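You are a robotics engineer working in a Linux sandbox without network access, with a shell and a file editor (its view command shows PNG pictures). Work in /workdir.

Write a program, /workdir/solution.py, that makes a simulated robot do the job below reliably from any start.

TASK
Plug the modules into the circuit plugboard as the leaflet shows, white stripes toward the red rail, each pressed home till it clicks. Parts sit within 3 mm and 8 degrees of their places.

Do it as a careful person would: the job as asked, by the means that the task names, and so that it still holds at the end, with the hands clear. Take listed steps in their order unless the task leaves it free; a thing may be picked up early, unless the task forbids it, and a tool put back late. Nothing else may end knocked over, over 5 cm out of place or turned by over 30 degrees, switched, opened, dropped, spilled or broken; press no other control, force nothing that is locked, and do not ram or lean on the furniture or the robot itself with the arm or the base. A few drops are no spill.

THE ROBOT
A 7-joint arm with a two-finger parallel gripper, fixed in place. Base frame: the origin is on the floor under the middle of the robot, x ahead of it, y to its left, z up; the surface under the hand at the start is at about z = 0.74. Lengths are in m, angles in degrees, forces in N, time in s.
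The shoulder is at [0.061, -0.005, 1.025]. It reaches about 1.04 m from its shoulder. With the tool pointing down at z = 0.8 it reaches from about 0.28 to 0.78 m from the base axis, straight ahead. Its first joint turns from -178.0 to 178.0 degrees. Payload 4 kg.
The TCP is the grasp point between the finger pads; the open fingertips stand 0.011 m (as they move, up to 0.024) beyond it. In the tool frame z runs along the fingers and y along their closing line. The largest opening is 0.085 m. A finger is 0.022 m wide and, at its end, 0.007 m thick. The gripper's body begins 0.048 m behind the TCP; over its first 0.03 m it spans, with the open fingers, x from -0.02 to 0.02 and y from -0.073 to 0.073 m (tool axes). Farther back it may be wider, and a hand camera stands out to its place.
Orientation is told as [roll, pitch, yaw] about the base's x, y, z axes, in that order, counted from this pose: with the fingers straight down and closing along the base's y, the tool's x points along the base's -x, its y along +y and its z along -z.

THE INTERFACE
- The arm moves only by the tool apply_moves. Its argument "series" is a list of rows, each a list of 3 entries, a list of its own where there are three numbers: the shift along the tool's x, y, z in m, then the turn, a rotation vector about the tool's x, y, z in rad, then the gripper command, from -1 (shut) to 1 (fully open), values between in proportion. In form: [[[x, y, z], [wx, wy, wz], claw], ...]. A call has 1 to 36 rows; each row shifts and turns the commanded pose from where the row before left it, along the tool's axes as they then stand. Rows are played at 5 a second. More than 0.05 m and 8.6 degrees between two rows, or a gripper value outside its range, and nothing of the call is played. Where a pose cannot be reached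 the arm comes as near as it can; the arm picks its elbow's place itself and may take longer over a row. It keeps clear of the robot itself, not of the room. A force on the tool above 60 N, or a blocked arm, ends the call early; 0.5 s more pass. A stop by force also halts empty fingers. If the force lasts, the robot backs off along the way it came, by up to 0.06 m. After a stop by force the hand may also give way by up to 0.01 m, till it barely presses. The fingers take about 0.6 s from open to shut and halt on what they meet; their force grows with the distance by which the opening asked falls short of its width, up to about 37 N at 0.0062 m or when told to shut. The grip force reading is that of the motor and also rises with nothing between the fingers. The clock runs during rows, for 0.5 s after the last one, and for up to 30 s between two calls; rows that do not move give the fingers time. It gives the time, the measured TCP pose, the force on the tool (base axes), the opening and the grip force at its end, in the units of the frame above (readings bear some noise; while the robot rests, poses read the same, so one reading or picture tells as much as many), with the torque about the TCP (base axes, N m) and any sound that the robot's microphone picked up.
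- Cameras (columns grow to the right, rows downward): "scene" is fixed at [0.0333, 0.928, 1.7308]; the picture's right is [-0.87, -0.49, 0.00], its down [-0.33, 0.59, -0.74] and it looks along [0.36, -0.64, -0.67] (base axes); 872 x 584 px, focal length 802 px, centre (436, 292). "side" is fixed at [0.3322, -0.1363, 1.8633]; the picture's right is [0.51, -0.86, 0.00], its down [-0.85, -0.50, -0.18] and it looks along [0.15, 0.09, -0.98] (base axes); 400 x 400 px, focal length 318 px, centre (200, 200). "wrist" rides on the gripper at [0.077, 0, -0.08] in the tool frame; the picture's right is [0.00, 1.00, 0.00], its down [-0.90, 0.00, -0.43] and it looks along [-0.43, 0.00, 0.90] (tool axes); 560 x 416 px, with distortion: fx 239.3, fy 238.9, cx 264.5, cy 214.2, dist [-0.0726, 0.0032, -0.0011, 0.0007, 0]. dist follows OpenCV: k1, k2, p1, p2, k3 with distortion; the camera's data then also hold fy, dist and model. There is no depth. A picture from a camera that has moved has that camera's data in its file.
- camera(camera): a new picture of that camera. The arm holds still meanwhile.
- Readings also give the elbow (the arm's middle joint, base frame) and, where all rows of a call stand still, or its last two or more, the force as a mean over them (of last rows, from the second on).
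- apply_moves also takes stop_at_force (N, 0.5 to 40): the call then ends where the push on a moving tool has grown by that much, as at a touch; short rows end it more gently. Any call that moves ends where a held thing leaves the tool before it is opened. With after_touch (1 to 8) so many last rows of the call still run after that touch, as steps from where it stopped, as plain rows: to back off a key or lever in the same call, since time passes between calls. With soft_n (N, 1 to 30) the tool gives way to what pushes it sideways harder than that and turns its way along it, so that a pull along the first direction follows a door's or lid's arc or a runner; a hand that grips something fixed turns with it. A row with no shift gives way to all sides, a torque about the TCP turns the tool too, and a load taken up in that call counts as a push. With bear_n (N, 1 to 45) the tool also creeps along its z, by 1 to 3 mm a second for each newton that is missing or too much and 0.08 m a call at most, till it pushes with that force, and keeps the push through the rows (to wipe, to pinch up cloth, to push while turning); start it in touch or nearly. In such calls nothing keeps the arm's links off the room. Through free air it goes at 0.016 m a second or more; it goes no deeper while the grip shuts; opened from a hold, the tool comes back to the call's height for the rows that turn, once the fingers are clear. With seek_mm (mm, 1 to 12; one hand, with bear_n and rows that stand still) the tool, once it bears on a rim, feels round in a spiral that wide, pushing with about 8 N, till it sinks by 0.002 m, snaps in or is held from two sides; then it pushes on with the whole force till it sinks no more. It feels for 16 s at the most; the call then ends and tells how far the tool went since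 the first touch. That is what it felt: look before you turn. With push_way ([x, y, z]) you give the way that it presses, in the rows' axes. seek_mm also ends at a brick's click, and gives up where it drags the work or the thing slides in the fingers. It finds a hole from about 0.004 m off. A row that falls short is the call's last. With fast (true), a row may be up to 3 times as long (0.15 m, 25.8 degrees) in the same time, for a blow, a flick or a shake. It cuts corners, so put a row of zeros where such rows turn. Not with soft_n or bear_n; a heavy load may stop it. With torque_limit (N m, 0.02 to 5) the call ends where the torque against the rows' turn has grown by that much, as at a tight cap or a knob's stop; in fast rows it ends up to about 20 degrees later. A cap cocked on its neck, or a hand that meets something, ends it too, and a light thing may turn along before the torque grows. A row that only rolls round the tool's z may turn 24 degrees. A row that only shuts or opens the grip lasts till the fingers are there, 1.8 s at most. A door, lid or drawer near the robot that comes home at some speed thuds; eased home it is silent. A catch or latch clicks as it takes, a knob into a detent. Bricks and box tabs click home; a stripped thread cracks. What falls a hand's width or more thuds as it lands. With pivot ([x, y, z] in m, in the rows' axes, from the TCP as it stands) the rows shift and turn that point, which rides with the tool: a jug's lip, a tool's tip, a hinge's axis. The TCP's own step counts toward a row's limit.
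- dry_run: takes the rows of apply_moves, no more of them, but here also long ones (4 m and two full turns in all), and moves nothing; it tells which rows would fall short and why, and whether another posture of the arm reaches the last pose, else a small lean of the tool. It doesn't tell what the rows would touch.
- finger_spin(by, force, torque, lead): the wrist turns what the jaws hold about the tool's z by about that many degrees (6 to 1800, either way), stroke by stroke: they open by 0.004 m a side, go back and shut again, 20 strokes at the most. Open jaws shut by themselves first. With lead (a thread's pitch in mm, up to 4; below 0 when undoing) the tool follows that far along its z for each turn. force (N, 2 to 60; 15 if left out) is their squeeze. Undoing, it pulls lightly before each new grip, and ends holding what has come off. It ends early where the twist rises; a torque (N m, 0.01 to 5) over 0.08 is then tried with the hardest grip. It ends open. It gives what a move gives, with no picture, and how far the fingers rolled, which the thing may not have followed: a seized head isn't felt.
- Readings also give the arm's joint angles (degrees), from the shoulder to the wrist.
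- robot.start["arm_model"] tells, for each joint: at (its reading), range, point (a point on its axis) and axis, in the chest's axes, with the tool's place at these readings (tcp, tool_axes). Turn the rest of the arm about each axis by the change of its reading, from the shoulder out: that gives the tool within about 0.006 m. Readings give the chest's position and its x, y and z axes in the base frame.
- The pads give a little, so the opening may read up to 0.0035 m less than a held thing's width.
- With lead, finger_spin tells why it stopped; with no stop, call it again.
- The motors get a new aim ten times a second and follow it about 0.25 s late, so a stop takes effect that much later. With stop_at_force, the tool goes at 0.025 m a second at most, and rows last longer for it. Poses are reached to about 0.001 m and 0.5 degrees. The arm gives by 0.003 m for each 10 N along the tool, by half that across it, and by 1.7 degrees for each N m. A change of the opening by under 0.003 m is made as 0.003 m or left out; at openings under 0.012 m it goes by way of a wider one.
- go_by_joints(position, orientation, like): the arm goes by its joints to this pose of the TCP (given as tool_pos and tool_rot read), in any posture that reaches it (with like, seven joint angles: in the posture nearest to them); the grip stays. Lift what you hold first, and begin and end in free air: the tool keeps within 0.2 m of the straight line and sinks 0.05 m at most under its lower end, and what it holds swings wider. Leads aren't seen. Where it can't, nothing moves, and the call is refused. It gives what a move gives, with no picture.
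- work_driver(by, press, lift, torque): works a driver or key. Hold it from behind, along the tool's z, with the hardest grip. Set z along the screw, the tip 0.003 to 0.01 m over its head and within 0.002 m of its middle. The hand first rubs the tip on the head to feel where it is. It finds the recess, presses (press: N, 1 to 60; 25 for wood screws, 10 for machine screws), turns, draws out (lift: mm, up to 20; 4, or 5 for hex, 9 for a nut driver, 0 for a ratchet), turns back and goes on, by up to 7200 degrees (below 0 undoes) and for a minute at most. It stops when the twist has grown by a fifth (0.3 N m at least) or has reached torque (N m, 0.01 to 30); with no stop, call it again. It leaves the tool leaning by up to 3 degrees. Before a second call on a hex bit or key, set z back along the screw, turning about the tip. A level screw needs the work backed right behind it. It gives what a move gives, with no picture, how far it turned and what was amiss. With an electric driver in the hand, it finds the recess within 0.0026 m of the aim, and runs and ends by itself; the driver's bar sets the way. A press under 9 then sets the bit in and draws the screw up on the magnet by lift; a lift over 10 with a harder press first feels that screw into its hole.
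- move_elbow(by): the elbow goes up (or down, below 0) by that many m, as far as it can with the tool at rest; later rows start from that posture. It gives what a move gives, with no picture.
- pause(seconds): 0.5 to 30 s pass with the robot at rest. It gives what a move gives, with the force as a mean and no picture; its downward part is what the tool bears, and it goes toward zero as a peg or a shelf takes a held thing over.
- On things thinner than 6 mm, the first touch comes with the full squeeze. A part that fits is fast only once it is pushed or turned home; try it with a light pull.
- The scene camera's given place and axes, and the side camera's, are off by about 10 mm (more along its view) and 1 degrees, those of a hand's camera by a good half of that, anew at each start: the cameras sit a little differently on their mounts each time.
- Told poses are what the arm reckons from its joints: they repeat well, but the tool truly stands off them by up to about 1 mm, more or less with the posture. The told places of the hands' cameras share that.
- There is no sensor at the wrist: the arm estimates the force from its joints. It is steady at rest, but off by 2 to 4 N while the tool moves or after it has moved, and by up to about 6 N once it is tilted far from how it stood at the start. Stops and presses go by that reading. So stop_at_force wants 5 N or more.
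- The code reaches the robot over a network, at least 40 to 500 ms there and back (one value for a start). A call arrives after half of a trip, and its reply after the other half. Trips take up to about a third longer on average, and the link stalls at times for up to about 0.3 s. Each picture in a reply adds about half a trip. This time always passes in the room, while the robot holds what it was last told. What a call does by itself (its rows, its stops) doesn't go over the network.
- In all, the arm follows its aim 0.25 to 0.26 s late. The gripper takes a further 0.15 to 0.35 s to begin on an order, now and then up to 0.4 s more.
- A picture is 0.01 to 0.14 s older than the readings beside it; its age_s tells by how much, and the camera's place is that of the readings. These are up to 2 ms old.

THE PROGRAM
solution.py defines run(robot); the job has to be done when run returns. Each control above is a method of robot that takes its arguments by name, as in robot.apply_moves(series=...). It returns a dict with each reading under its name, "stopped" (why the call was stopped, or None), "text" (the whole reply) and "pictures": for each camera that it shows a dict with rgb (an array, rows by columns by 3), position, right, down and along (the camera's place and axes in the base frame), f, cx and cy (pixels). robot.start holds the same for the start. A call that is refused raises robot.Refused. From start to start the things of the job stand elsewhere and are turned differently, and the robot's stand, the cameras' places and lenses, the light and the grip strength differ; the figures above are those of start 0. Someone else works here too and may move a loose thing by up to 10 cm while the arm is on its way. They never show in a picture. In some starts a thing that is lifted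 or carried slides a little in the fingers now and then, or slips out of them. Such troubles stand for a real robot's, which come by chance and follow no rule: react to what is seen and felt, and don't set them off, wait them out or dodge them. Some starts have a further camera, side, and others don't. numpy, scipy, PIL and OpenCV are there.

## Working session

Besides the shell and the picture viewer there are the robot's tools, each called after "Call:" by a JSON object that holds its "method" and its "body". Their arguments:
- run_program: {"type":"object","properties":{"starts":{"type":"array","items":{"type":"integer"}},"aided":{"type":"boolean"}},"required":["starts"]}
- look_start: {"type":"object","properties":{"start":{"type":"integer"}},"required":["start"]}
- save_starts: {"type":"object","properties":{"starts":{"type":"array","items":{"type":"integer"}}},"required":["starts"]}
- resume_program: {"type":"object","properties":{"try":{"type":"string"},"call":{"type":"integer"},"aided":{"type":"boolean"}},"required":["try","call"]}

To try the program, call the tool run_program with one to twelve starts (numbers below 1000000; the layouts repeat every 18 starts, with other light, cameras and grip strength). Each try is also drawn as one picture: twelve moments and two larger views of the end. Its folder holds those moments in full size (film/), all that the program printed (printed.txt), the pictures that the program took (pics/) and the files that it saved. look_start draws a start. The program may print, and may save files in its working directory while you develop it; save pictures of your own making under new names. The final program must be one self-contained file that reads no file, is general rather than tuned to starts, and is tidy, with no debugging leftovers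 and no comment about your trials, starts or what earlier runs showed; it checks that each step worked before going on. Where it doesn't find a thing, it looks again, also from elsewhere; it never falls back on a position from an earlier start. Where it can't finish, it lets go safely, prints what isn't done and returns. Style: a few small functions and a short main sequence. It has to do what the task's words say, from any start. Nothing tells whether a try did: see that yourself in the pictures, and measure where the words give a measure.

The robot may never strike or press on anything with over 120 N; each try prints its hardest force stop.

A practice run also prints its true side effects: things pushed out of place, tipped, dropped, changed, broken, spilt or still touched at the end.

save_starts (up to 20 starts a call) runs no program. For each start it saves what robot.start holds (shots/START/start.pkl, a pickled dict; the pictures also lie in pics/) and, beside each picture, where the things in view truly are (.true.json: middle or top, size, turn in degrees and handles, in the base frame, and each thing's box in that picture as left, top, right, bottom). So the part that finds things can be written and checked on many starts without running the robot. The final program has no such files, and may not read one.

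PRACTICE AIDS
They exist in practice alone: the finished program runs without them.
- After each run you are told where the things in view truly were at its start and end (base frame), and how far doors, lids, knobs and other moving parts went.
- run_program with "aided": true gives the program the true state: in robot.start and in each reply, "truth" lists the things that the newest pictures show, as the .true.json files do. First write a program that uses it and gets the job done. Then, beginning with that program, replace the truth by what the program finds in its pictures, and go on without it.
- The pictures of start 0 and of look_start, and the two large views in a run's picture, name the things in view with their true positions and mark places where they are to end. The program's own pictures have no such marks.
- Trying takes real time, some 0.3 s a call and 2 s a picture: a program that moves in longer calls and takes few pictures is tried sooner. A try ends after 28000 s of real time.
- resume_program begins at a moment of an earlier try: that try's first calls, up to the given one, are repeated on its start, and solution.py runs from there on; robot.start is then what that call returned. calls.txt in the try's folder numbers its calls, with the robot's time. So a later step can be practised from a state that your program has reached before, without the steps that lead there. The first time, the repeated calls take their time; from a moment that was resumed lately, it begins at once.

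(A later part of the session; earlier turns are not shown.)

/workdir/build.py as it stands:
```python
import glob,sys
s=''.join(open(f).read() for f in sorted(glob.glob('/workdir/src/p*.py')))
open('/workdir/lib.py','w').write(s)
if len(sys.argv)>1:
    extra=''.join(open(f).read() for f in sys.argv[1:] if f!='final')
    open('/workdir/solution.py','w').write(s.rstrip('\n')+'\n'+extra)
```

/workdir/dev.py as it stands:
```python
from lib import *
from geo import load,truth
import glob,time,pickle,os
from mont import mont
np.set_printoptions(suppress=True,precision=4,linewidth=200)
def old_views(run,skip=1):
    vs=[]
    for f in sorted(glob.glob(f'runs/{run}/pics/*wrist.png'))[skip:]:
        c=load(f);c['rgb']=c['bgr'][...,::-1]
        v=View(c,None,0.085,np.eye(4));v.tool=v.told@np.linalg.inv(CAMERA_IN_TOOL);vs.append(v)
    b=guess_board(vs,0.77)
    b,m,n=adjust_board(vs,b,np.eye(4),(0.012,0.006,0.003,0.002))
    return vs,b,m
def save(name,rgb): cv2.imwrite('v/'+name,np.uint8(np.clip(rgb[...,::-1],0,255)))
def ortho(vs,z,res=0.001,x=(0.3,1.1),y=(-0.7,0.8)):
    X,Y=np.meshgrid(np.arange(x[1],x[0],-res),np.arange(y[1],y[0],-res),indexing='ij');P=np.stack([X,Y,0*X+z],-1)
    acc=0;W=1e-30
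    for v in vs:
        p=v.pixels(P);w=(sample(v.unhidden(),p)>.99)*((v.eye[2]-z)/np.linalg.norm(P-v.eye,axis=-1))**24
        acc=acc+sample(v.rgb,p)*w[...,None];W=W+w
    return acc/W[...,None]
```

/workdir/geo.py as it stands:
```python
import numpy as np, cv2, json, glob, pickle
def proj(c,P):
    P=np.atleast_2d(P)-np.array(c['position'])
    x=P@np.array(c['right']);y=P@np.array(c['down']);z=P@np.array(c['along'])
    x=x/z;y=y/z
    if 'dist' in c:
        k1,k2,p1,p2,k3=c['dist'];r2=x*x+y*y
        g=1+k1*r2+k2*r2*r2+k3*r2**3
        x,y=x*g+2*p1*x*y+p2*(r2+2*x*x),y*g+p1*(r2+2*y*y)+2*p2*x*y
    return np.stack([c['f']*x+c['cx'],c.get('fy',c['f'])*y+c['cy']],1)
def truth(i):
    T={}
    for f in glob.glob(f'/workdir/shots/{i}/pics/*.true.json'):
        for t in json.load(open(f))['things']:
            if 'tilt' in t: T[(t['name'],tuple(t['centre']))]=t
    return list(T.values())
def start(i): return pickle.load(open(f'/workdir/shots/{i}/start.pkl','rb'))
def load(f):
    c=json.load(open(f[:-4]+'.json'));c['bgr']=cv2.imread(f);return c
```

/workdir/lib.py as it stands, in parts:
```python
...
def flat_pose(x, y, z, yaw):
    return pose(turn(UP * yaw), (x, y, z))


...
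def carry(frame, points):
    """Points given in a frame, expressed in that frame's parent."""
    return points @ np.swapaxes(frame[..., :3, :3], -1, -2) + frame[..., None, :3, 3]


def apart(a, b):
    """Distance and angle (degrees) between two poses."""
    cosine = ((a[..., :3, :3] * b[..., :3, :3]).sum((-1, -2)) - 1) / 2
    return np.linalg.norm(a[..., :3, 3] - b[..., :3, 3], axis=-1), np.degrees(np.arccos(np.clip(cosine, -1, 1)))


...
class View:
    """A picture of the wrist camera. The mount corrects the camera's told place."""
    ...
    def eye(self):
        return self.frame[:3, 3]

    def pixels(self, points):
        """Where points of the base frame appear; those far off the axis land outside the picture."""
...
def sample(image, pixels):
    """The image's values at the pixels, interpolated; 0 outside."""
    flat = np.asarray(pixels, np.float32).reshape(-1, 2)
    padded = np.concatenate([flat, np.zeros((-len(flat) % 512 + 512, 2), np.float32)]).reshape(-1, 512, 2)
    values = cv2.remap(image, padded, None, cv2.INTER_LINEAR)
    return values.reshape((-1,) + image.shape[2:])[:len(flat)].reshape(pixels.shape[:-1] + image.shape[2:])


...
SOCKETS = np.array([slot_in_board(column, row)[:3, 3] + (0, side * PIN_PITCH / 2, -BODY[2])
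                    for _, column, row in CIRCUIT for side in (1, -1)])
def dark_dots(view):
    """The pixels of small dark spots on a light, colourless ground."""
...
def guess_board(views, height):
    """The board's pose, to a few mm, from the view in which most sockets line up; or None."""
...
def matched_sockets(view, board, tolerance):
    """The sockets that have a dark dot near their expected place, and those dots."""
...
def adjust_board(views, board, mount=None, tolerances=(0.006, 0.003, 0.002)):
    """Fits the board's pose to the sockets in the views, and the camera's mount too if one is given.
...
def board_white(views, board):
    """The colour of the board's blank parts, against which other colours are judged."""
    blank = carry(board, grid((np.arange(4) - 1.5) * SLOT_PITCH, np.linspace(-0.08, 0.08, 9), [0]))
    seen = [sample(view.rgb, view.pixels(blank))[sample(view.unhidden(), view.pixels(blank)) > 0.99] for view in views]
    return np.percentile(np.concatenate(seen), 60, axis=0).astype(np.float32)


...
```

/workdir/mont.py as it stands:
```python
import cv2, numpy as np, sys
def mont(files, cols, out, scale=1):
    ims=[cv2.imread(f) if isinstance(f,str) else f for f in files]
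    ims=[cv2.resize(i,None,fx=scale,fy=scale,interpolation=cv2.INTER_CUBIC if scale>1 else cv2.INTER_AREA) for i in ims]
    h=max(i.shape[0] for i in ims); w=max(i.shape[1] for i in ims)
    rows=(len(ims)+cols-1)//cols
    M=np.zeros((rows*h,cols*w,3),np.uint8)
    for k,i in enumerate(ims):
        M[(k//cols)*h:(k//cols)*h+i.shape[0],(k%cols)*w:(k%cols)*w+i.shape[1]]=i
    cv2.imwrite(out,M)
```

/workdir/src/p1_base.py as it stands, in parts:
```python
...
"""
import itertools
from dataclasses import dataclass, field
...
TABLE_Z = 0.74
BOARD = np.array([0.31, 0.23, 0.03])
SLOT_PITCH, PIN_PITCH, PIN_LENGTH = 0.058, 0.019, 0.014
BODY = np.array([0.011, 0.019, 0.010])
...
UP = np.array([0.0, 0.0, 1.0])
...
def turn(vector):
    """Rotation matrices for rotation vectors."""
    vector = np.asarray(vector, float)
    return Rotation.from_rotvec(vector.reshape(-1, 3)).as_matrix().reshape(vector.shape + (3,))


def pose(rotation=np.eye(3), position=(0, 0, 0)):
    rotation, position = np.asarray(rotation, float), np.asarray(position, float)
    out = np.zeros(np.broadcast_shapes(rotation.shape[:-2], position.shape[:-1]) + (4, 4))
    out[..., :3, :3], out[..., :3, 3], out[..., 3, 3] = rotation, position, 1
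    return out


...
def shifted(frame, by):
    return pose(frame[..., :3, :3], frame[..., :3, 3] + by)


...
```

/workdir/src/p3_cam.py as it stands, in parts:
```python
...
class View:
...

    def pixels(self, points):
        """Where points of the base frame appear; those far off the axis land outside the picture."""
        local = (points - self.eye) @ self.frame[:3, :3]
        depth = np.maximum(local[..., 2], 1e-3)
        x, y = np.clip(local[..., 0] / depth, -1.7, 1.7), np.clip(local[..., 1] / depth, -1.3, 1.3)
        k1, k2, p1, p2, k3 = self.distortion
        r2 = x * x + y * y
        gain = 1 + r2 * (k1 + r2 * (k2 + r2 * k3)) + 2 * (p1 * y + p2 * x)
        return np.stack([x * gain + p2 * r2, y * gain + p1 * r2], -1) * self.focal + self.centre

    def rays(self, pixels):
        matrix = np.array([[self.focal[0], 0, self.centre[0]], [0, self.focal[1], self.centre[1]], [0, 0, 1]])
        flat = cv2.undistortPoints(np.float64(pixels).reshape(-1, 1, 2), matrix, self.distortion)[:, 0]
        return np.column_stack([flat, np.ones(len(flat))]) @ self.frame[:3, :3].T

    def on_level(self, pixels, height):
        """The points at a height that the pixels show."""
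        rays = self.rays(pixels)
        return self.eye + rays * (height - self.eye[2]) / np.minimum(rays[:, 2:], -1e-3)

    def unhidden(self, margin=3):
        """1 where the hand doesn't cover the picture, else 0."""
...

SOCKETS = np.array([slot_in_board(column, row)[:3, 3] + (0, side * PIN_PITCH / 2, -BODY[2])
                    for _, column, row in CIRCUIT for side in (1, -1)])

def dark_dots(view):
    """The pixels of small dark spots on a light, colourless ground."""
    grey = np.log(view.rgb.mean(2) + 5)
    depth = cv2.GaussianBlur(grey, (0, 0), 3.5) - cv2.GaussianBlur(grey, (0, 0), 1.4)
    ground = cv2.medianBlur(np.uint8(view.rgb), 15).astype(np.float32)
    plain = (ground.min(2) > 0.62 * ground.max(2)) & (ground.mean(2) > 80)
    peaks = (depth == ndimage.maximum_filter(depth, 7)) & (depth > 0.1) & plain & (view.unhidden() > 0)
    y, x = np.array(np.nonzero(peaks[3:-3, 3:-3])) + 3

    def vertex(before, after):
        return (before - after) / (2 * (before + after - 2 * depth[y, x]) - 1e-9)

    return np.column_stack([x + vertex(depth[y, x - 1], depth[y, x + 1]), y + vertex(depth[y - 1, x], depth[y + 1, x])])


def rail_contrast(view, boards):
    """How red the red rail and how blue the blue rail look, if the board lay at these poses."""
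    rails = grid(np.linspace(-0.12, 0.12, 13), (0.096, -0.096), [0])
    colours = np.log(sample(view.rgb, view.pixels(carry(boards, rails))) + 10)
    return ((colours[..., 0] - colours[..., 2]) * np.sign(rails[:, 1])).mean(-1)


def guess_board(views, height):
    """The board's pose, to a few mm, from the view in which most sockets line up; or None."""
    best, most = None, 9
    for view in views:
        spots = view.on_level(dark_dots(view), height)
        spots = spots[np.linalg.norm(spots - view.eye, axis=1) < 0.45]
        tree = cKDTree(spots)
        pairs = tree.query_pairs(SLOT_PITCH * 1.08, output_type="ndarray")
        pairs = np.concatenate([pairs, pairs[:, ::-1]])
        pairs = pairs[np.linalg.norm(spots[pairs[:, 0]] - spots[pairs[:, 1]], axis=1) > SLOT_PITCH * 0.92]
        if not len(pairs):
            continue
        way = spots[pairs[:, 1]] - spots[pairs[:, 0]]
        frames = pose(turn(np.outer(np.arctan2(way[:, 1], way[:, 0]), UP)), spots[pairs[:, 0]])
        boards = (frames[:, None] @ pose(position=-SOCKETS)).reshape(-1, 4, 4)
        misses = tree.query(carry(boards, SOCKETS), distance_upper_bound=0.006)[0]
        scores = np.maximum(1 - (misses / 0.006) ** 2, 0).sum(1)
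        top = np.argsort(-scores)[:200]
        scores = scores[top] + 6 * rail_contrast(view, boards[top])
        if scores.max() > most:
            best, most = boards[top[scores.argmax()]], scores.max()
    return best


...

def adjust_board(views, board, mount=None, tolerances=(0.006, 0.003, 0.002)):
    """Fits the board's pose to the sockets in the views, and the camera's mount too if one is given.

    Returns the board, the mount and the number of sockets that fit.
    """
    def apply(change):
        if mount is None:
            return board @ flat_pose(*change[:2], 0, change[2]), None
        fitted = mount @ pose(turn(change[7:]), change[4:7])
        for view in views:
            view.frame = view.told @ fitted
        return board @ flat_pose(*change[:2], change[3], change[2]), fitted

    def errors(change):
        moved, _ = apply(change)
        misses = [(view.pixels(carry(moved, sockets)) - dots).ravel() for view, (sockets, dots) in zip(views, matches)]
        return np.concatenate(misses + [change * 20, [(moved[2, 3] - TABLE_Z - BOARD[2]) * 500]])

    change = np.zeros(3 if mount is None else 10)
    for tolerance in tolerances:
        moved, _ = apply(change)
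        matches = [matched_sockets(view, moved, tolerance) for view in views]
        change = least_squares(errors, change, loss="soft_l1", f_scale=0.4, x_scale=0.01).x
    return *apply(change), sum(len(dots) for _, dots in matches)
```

View /workdir/v/a.png

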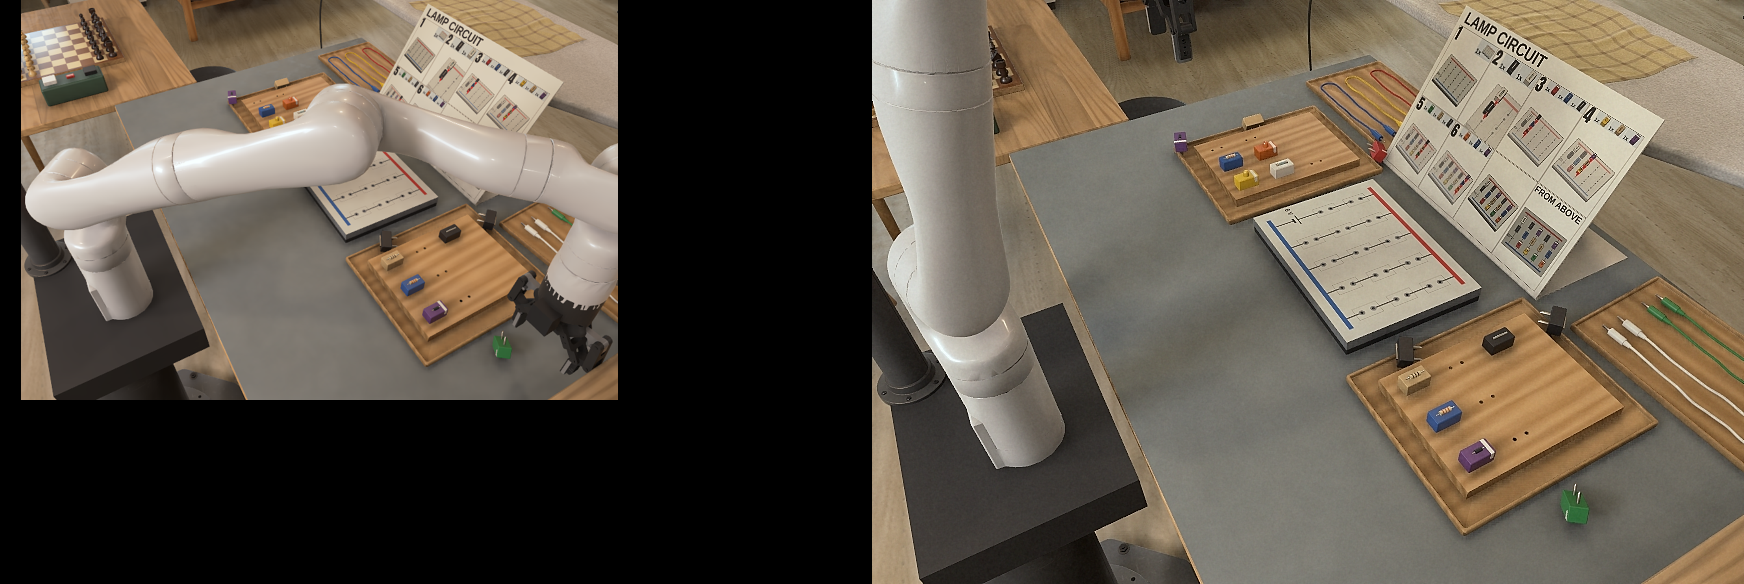

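```bash
cd /workdir && cat >> dev.py <<'E'
def rundir(i): return [d for d in glob.glob(f'runs/0*_start{i}') if d[5:8] in('008','009','010')][0]
def data(i):
    """-> dict(survey, cal, close{tag:[views]}, board, mount, white, mods)"""
    raw=pickle.load(open(rundir(i)+'/views.pkl','rb'))
    c=f'cache/cal{i}.pkl';os.makedirs('cache',exist_ok=True)
    if not os.path.exists(c):
        vs=[View(p,T,o,np.eye(4)) for tag,p,T,o,tr in raw if tag in('survey','cal')]
        b=guess_board(vs[:12],0.77);b,m,n=adjust_board(vs,b,np.eye(4),(0.012,0.006,0.003,0.002))
        pickle.dump((b,m),open(c,'wb'))
    b,m=pickle.load(open(c,'rb'))
    D=dict(survey=[],cal=[],close={},board=b,mount=m,mods={})
    for tag,p,T,o,tr in raw:
        v=View(p,T,o,m);v.truth=tr
        if isinstance(tag,str): D[tag].append(v)
        else: D['close'].setdefault(tag,[]).append(v)
        if tag=='survey':
            for t in tr:
                if t['name'].endswith('module'): D['mods'][t['name'],tuple(t['centre'])]=t
    D['white']=board_white(D['survey'],b)
    return D
E
cat > t4.py <<'E'
from dev import *
ims=[]
for i in range(18):
    D=data(i)
    tb=[t for v in D['survey'] for t in v.truth if t['name']=='circuit plugboard'][0]
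    print(i,len(D['mods']),(D['board'][:3,3]-tb['centre']-[0,0,.015]).round(4),D['white'])
    if i in(0,7,12,13):
        ims.append(np.uint8(ortho(D['survey'],0.74,0.0018,(0.2,1.15),(-0.8,0.95))[...,::-1]))
mont(ims,2,'v/a.png')
E
python3 t4.py
```

```text
0 14 [0.0004 0.0002 0.0005] [213.9391 203.3016 184.4727]
1 14 [-0.0462  0.0096  0.0017] [183.1289 174.2832 160.5684]
2 14 [-0.0006 -0.0011  0.0003] [226.8455 203.9729 171.7856]
3 14 [-0.0001  0.0005  0.0002] [176.5    174.1348 153.624 ]
4 14 [-0.0009  0.0003  0.0002] [220.4969 213.682  194.525 ]
5 14 [0.     0.     0.0002] [218.1227 209.     186.8984]
6 14 [-0.0012  0.0001 -0.    ] [211.7809 200.5312 182.9703]
7 14 [ 0.0058 -0.0055 -0.0007] [200.6973 177.     153.    ]
8 14 [-0.0059  0.0053  0.0005] [181.3969 179.1859 159.983 ]
9 14 [-0.0002  0.0002  0.0002] [187.1375 178.6699 156.0027]
10 14 [-0.0002  0.0004 -0.0003] [193.9684 176.8844 151.5668]
11 14 [ 0.0001 -0.0001  0.    ] [201.6104 189.4219 162.4062]
12 14 [-0.001  -0.0003  0.    ] [192.8324 181.509  157.2883]
13 14 [-0.0002  0.0001  0.    ] [222.4531 232.6992 222.3047]
14 14 [0.0004 0.0001 0.    ] [185.3051 173.9598 159.601 ]
15 14 [-0.0002 -0.0003  0.0001] [233.9219 218.7656 190.2637]
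16 14 [0.0006 0.     0.0001] [188.5312 173.4387 148.1734]
17 14 [-0.0004  0.0009 -0.0001] [187.2812 177.4492 154.    ]
```

View /workdir/v/a.png

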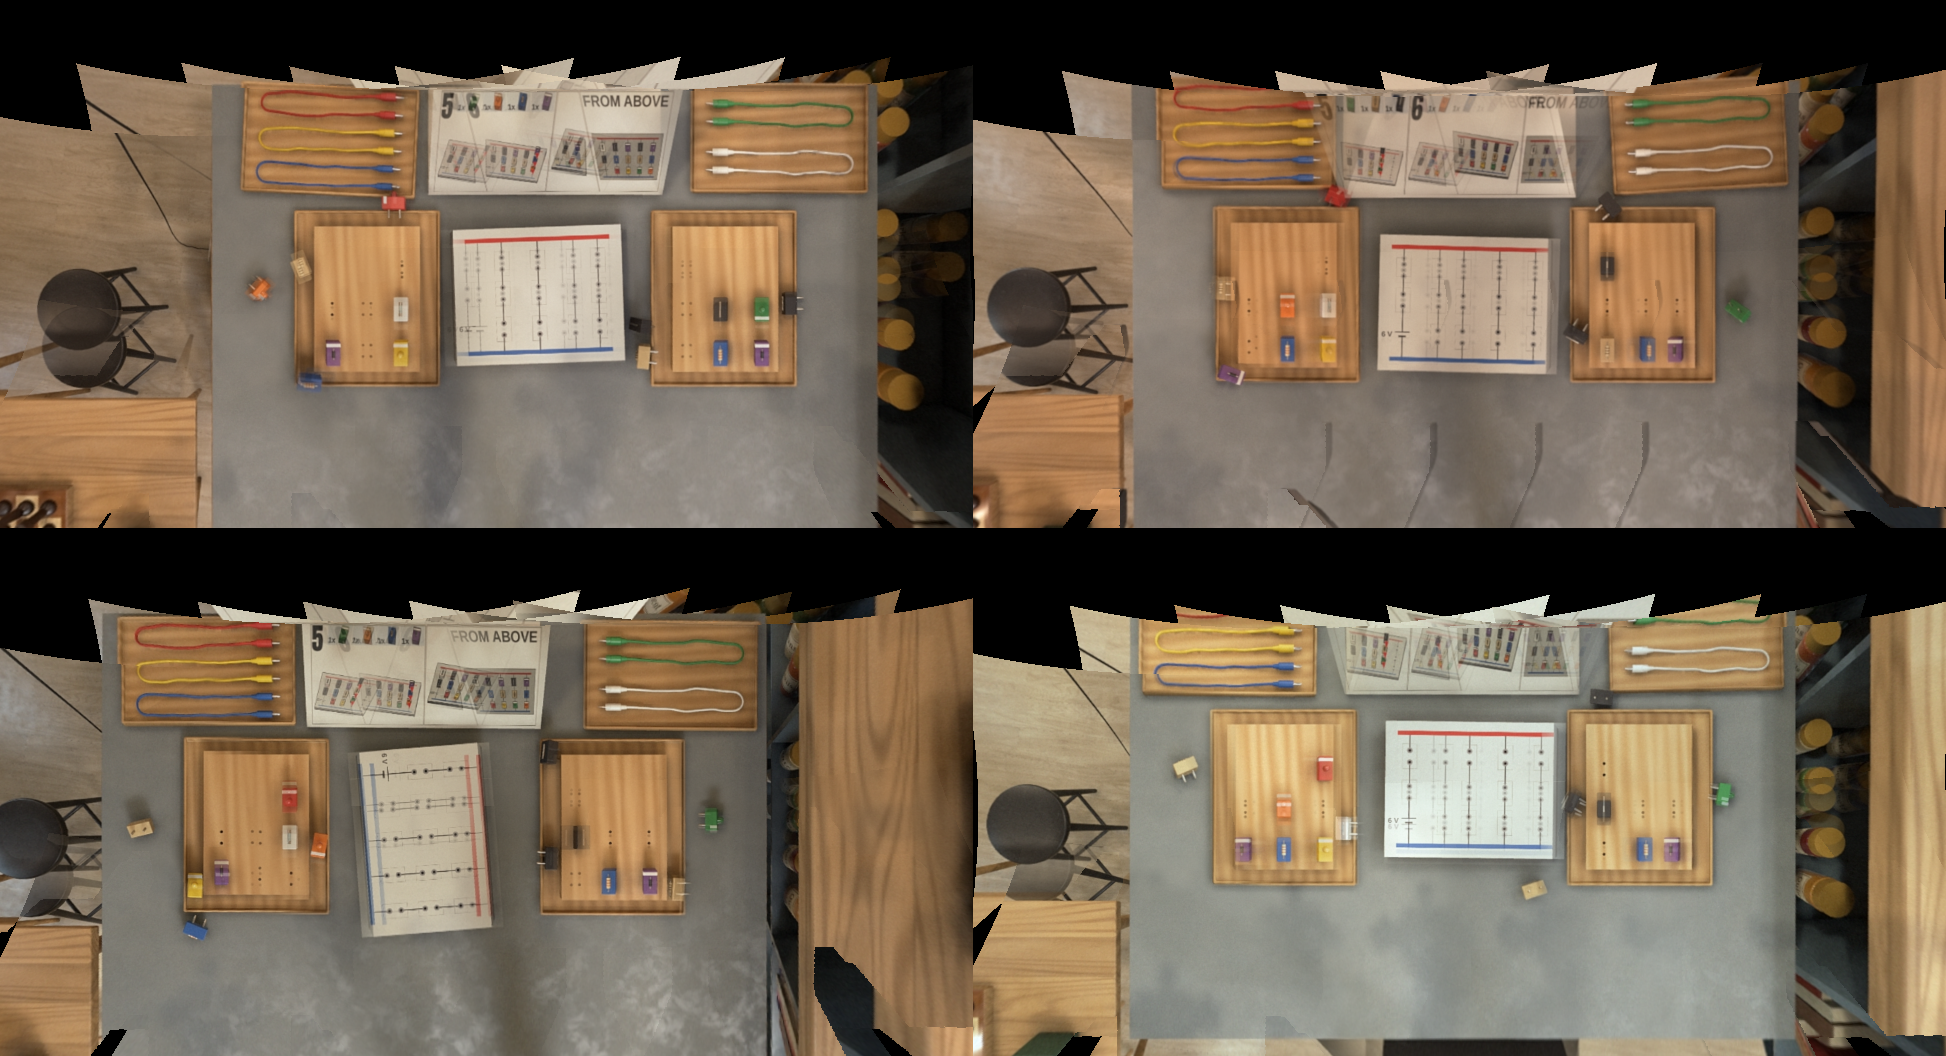

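```bash
cd /workdir && cat > t5.py <<'E'
from dev import *
ims=[]
for i in (1,7,8):
    raw=pickle.load(open(rundir(i)+'/views.pkl','rb'))
    vs=[View(p,T,o,np.eye(4)) for tag,p,T,o,tr in raw if tag in('survey','cal')]
    tb=[t for r in raw for t in r[4] if t['name']=='circuit plugboard'][0]
    B=flat_pose(*tb['centre'][:2],.77,np.radians(tb['yaw']))
    print(i,B[:3,3])
    for k,v in enumerate(vs):
        g=guess_board([v],.77)
        if g is not None: print('  ',k,(g[:3,3]-B[:3,3]).round(4),apart(g,B)[1].round(1),len(matched_sockets(v,g,.004)[0]))
    for k in (2,9,12):
        v=vs[k];im=np.uint8(v.rgb[...,::-1]).copy()
        for p in dark_dots(v): cv2.circle(im,tuple(np.int32(p)),4,(0,0,255),1)
        for p in v.pixels(carry(B,SOCKETS)): cv2.circle(im,tuple(np.int32(p)),1,(0,255,0),-1)
        ims.append(im)
mont(ims,3,'v/a.png')
E
python3 t5.py
```

```text
1 [ 0.615 -0.04   0.77 ]
   1 [-0.0055 -0.1237  0.    ] 179.9 11
   2 [-0.0036 -0.0005  0.    ] 179.9 12
   3 [-0.0442  0.0109  0.    ] 0.7 10
   8 [0.0493 0.008  0.    ] 0.0 8
   9 [0.0106 0.1113 0.    ] 0.1 11
   10 [ 0.1988 -0.1272  0.    ] 91.4 10
   11 [ 0.1668 -0.1447  0.    ] 89.8 8
   12 [ 0.0258 -0.1122  0.    ] 89.7 9
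   13 [-0.0263  0.0588  0.    ] 0.3 10
   14 [-0.0423  0.0655  0.    ] 0.2 10
7 [0.601 0.068 0.77 ]
   1 [ 0.0048 -0.0087  0.    ] 0.4 18
   2 [ 0.0047 -0.0082  0.    ] 0.2 28
   3 [ 0.0045 -0.0072  0.    ] 0.5 28
   4 [0.0055 0.0512 0.    ] 0.3 10
   7 [ 0.0045 -0.0077  0.    ] 0.3 6
   8 [ 0.0046 -0.0081  0.    ] 0.3 19
   9 [ 0.0044 -0.0075  0.    ] 0.3 24
   10 [ 0.0043 -0.0063  0.    ] 0.1 10
   12 [-0.0074 -0.004   0.    ] 0.2 18
   13 [-0.0057  0.0524  0.    ] 0.4 18
   14 [0.0092 0.0618 0.    ] 0.2 23
8 [0.647 0.023 0.77 ]
   1 [-0.0059  0.0029  0.    ] 0.7 13
   2 [-0.008   0.0036  0.    ] 0.6 20
   3 [-0.0094  0.0043  0.    ] 0.8 18
   4 [-0.0134  0.0627  0.    ] 0.7 5
   7 [-0.013   0.1262  0.    ] 0.7 5
   8 [-0.007   0.0081  0.    ] 0.5 17
   9 [-0.0058  0.0048  0.    ] 0.6 25
   10 [-0.0047  0.0029  0.    ] 0.6 14
   12 [0.0051 0.0054 0.    ] 0.6 20
   13 [-0.0004  0.0658  0.    ] 0.7 18
   14 [-0.0082  0.0525  0.    ] 0.7 17
```

View /workdir/v/a.png

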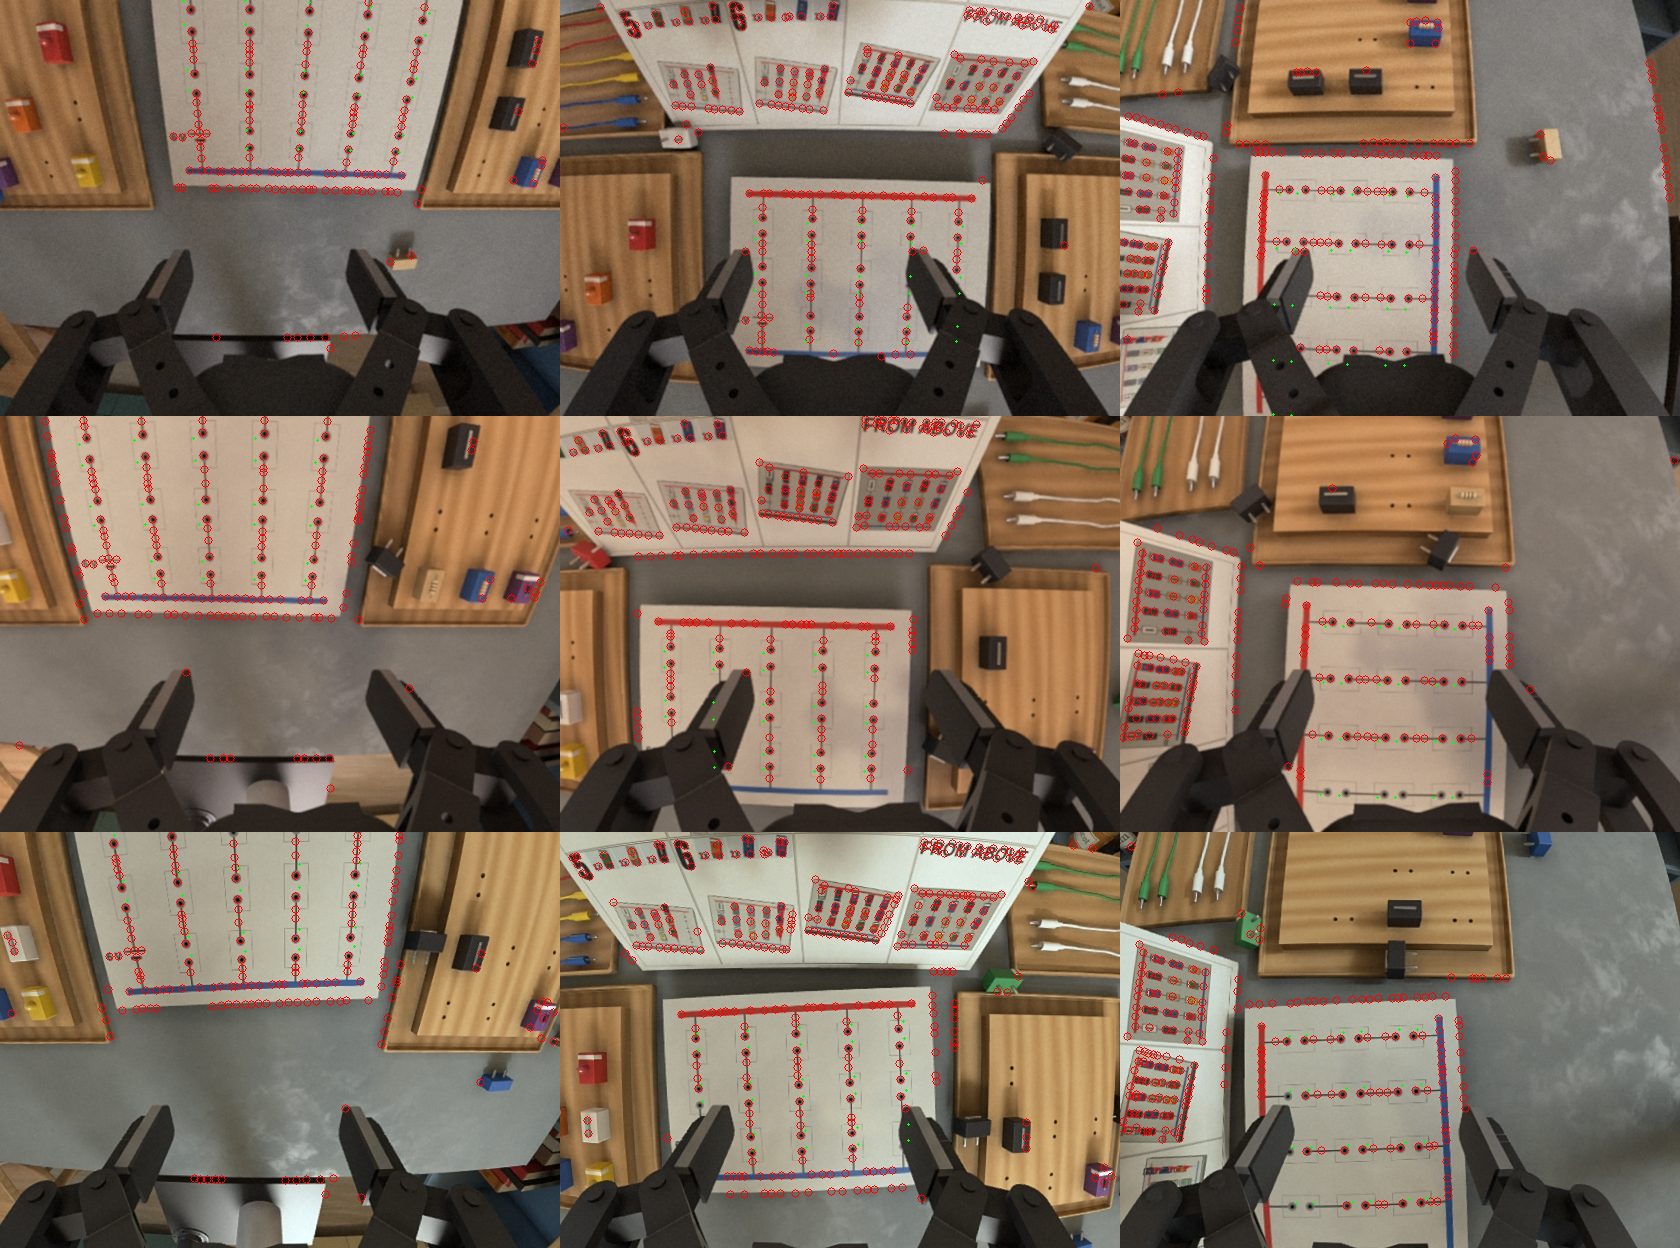

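```bash
cd /workdir && python3 - <<'E'
s=open('src/p3_cam.py').read()
a=s.index('def dark_dots');b=s.index('def rail_contrast')
s=s[:a]+'''def dark_dots(view):
    """The pixels of small, round, dark spots on a light, colourless ground."""
    grey = cv2.GaussianBlur(np.log(view.rgb.mean(2) + 5), (0, 0), 1.8)
    xx, yy, xy = [cv2.Sobel(grey, -1, *orders, scale=0.25) for orders in ((2, 0), (0, 2), (1, 1))]
    depth, stretch = (xx + yy) / 2, np.hypot((xx - yy) / 2, xy)
    ground = cv2.medianBlur(np.uint8(view.rgb), 15).astype(np.float32)
    plain = (ground.min(2) > 0.55 * ground.max(2)) & (ground.mean(2) > 70) & (view.unhidden() > 0)
    peaks = (depth == ndimage.maximum_filter(depth, 7)) & (depth > 0.02) & (stretch < 0.45 * depth) & plain
    y, x = np.array(np.nonzero(peaks[3:-3, 3:-3])) + 3

    def vertex(before, after):
        return (before - after) / (2 * (before + after - 2 * depth[y, x]) - 1e-9)

    return np.column_stack([x + vertex(depth[y, x - 1], depth[y, x + 1]), y + vertex(depth[y - 1, x], depth[y + 1, x])])


'''+s[b:]
a=s.index('def guess_board');b=s.index('def adjust_board')
s=s[:a]+'''def guess_board(views):
    """The board's pose, to a cm or so, from the view in which most sockets line up; or None."""
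    best, most = None, 12
    for view, height in itertools.product(views, BOARD_TOP + LEVEL_DOUBTS):
        spots = view.on_level(view.dots, height)
        spots = spots[np.linalg.norm(spots - view.eye, axis=1) < 0.45]
        tree = cKDTree(spots)
        pairs = tree.query_pairs(SLOT_PITCH * 1.05, output_type="ndarray")
        pairs = np.concatenate([pairs, pairs[:, ::-1]])
        pairs = pairs[np.linalg.norm(spots[pairs[:, 0]] - spots[pairs[:, 1]], axis=1) > SLOT_PITCH * 0.95]
        if not len(pairs):
            continue
        way = spots[pairs[:, 1]] - spots[pairs[:, 0]]
        frames = pose(turn(np.outer(np.arctan2(way[:, 1], way[:, 0]), UP)), spots[pairs[:, 0]])
        boards = (frames[:, None] @ pose(position=-SOCKETS[8:20])).reshape(-1, 4, 4)
        misses = tree.query(carry(boards, SOCKETS), distance_upper_bound=0.006)[0]
        scores = np.maximum(1 - (misses / 0.006) ** 2, 0).sum(1)
        top = np.argsort(-scores)[:200]
        scores = scores[top] + 8 * rail_contrast(view, boards[top])
        if scores.max() > most:
            best, most = shifted(boards[top[scores.argmax()]], UP * (BOARD_TOP - height)), scores.max()
    return best


def matched_sockets(view, board, slack):
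    """Sockets and the dark dots that show them, if the board may appear up to slack off its place."""
    sockets, best, most = carry(board, SOCKETS), (SOCKETS[:0], view.dots[:0]), 4
    for height in board[2, 3] + (LEVEL_DOUBTS if slack > 0.01 else np.zeros(1)):
        offsets = (view.on_level(view.dots, height)[None] - sockets[:, None])[..., :2]
        near = np.linalg.norm(sockets - view.eye, axis=1) < 0.38
        socket, dot = np.nonzero((np.linalg.norm(offsets, axis=-1) < slack) & near[:, None])
        offsets = offsets[socket, dot]
        agree = np.maximum(1 - ((offsets[:, None] - offsets) ** 2).sum(-1) / 0.004 ** 2, 0)
        if agree.sum(1).max(initial=0) > most:
            good, most = agree[agree.sum(1).argmax()] > 0, agree.sum(1).max()
            best = SOCKETS[socket[good]], view.dots[dot[good]]
    return best


'''+s[b:]
s=s.replace("tolerances=(0.006, 0.003, 0.002)","slacks=(0.03, 0.03, 0.005, 0.002)").replace("for tolerance in tolerances","for slack in slacks").replace("matched_sockets(view, moved, tolerance)","matched_sockets(view, moved, slack)").replace("- TABLE_Z - BOARD[2])","- BOARD_TOP)")
s=s.replace('''    def pixels(self''','''    @functools.cached_property
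    def dots(self):
        return dark_dots(self)

    def pixels(self''')
s=s.replace('''        flat = cv2.undistortPoints(np.float64(pixels).reshape(-1, 1, 2), matrix, self.distortion)[:, 0]
''','''        flat = cv2.undistortPoints(np.vstack([pixels, self.centre])[:, None], matrix, self.distortion)[:-1, 0]
''')
s=s.replace('''SOCKETS = np''','''LEVEL_DOUBTS = np.array([0, -0.008, 0.008, -0.016, 0.016])
SOCKETS = np''')
open('src/p3_cam.py','w').write(s)
s=open('src/p1_base.py').read()
s=s.replace("import itertools","import functools\nimport itertools").replace("SLOT_PITCH, PIN_PITCH, PIN_LENGTH =","BOARD_TOP = TABLE_Z + BOARD[2]\nSLOT_PITCH, PIN_PITCH, PIN_LENGTH =")
open('src/p1_base.py','w').write(s)
s=open('dev.py').read()
s=s.replace("guess_board(vs[:12],0.77)","guess_board(vs[:12])").replace("guess_board(vs,0.77)","guess_board(vs)").replace(",(0.012,0.006,0.003,0.002))",")")
open('dev.py','w').write(s)
E
python3 build.py; rm -r cache; cat > t4.py <<'E'
from dev import *
for i in range(18):
    t=time.time();D=data(i);t=time.time()-t
    tb=[t for v in D['survey'] for t in v.truth if t['name']=='circuit plugboard'][0]
    vs=D['survey']+D['cal'];b=D['board'];m=D['mount']
    e=np.concatenate([v.pixels(carry(b,s))-d for v in vs for s,d in [matched_sockets(v,b,.002)]])
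    print(i,(b[:3,3]-tb['centre']-[0,0,.015]).round(4),round(np.degrees(np.arctan2(b[1,0],b[0,0]))-tb['yaw'],1),len(e),e.std().round(2),m[:3,3].round(4),np.degrees(Rotation.from_matrix(m[:3,:3]).as_rotvec()).round(1),round(t,1))
E
python3 t4.py
```

```text
0 [0.0004 0.0002 0.0004] -0.2 178 0.12 [-0.0031 -0.002  -0.0068] [ 0.6 -0.6 -0.5] 1.4
1 [-0.0008 -0.0006  0.0004] -0.2 163 0.13 [-0.002   0.0038 -0.0158] [-0.3 -0.2  0.2] 1.3
2 [-0.0006 -0.001   0.0002] 0.3 158 0.24 [-0.0097 -0.0002  0.008 ] [ 0.1 -0.4 -0.2] 1.2
3 [-0.0001  0.0005  0.0001] 0.4 164 0.25 [-0.0042 -0.0049  0.0024] [-0.2 -0.4 -0.4] 1.2
4 [-0.0009  0.0003  0.0002] 0.3 149 0.12 [-0.001  -0.0042 -0.0091] [-0.2  0.1 -0.2] 1.2
5 [0.     0.     0.0002] -0.0 188 0.11 [-0.0008 -0.0007  0.002 ] [0.5 0.  0.3] 1.2
6 [-0.0012  0.0001 -0.0001] -0.3 183 0.25 [ 0.0005 -0.0041  0.007 ] [-0.1  0.2  0.1] 1.2
7 [0.0005 0.0001 0.0001] -0.3 190 0.13 [-0.0081  0.0045  0.0007] [ 0.1  0.1 -0. ] 1.2
8 [-0.0001  0.0001  0.0001] -0.3 169 0.16 [ 0.0033 -0.0059 -0.0042] [ 0.1  0.3 -0.4] 1.2
9 [-0.0002  0.0002  0.0002] -0.3 166 0.12 [ 0.0018  0.006  -0.0082] [0.1 0.1 0.1] 1.2
10 [-0.0002  0.0004 -0.0003] -0.1 189 0.17 [-0.0043 -0.001  -0.0046] [ 0.   0.4 -0.1] 1.3
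11 [ 0.0001 -0.0001  0.    ] 0.3 167 0.12 [ 0.0038 -0.003  -0.0015] [-0.3  0.   0.2] 1.1
12 [-0.001  -0.0004  0.    ] 0.3 159 0.23 [-0.0026  0.0024 -0.004 ] [0.4 0.2 0.2] 1.2
13 [-0.0002  0.0001  0.    ] 0.3 160 0.13 [-0.001   0.0025  0.0018] [ 0.1  0.2 -0.1] 1.2
14 [0.0004 0.0001 0.    ] 0.3 166 0.16 [0.0008 0.0017 0.0023] [-0.6 -0.2 -0.3] 1.1
15 [-0.0002 -0.0003  0.0001] -0.0 186 0.12 [-0.0016 -0.0011  0.0007] [-0.1  0.3 -0.3] 1.1
16 [0.0006 0.     0.0002] -0.2 171 0.17 [-0.0047  0.0008 -0.0137] [0.1 0.5 0.3] 1.2
17 [-0.0004  0.0009 -0.    ] 0.1 172 0.11 [-0.0033 -0.0046  0.0018] [-0.1 -0.  -0.2] 1.1
```

```bash
cd /workdir && cat > t6.py <<'E'
from dev import *
ims=[]
for i in (12,7,0):
    D=data(i)
    # slices in y-z for x in .5...6: variance between views
    Y,Z=np.meshgrid(np.arange(-0.25,-0.8,-0.001),np.arange(1.0,0.7,-0.001))
    row=[]
    acc=[]
    for v in D['survey'][:3]:
        c=np.mean([sample(v.rgb,v.pixels(np.stack([0*Y+x,Y,Z],-1))) for x in np.arange(.52,.62,.01)],0)
        acc.append(np.log(c.mean(2)+10))
    im=np.uint8(np.clip((np.dstack(acc)-2.8)*100,0,255))
    for y in np.arange(-.3,-.8,-.1): cv2.line(im,(int((-.25-y)*1000),0),(int((-.25-y)*1000),300),(255,255,255),1)
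    for z in (.74,.9): cv2.line(im,(0,int((1-z)*1000)),(550,int((1-z)*1000)),(255,255,255),1)
    ims+=[np.uint8(D['survey'][0].rgb[...,::-1]),np.uint8(D['survey'][2].rgb[...,::-1]),im]
mont(ims,3,'v/a.png')
E
python3 t6.py
```

```text
(no output)
```

View /workdir/v/a.png

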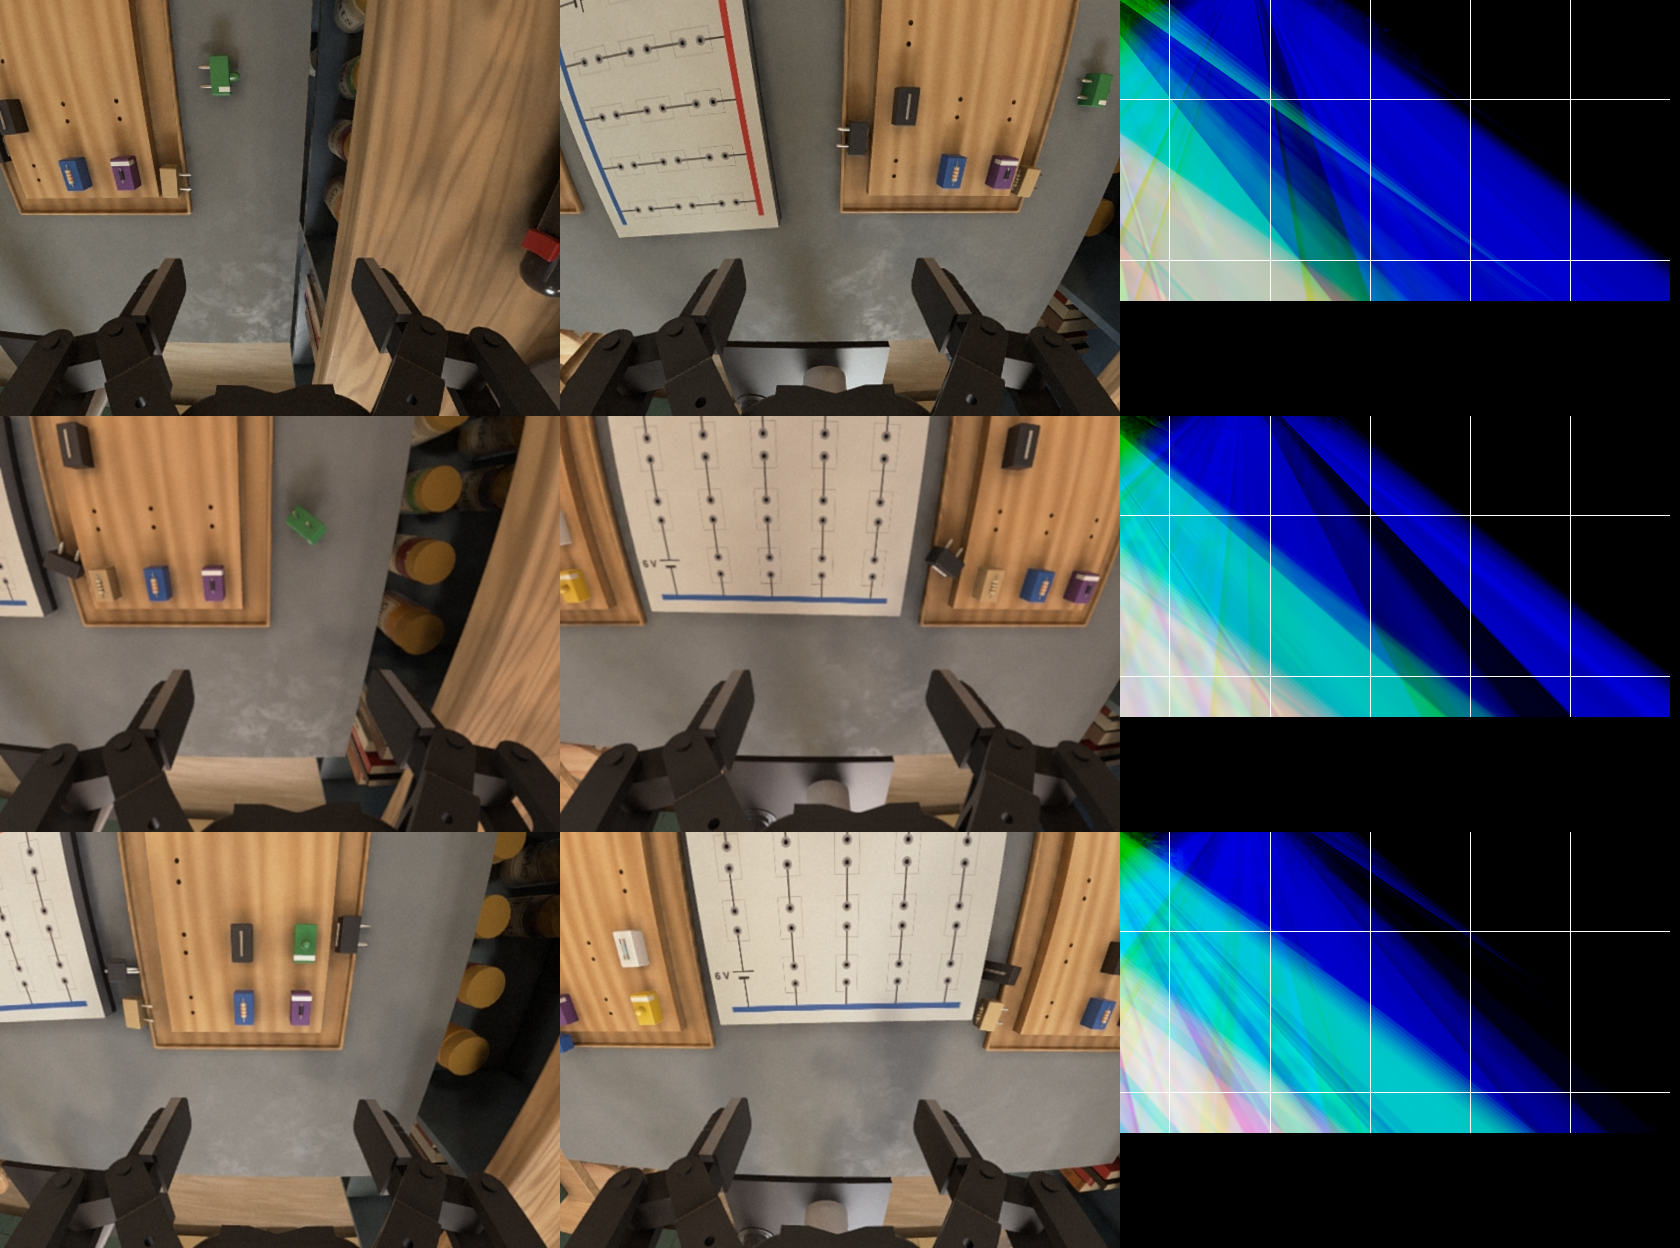

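```bash
cd /workdir && cat >> dev.py <<'E'
def crop(v,c,r=0.036,size=200):
    p=v.pixels(np.array(c,float));d=np.linalg.norm(np.array(c)-v.eye);h=r/d*v.focal[0]*1.1;s=size/2/h
    M=np.array([[s,0,size/2-s*p[0]],[0,s,size/2-s*p[1]]])
    return np.uint8(cv2.warpAffine(v.rgb,M,(size,size),flags=cv2.INTER_CUBIC).clip(0,255))[...,::-1].copy(),M
E
cat > t7.py <<'E'
from dev import *
import sys
ims=[]
for i in map(int,sys.argv[1:]):
    D=data(i)
    for tag,vs in D['close'].items():
        t=D['mods'].get(tag)
        for k,v in enumerate((vs*3)[:3]):
            im,_=crop(v,tag[1],size=210)
            if k==0 and t: cv2.putText(im,f"{i} {t['yaw']} {t['tilt']}",(2,14),0,.5,(255,255,255),1)
            ims.append(im)
mont(ims,9,'v/a.png')
E
python3 t7.py 1 2
```

```text
(no output)
```

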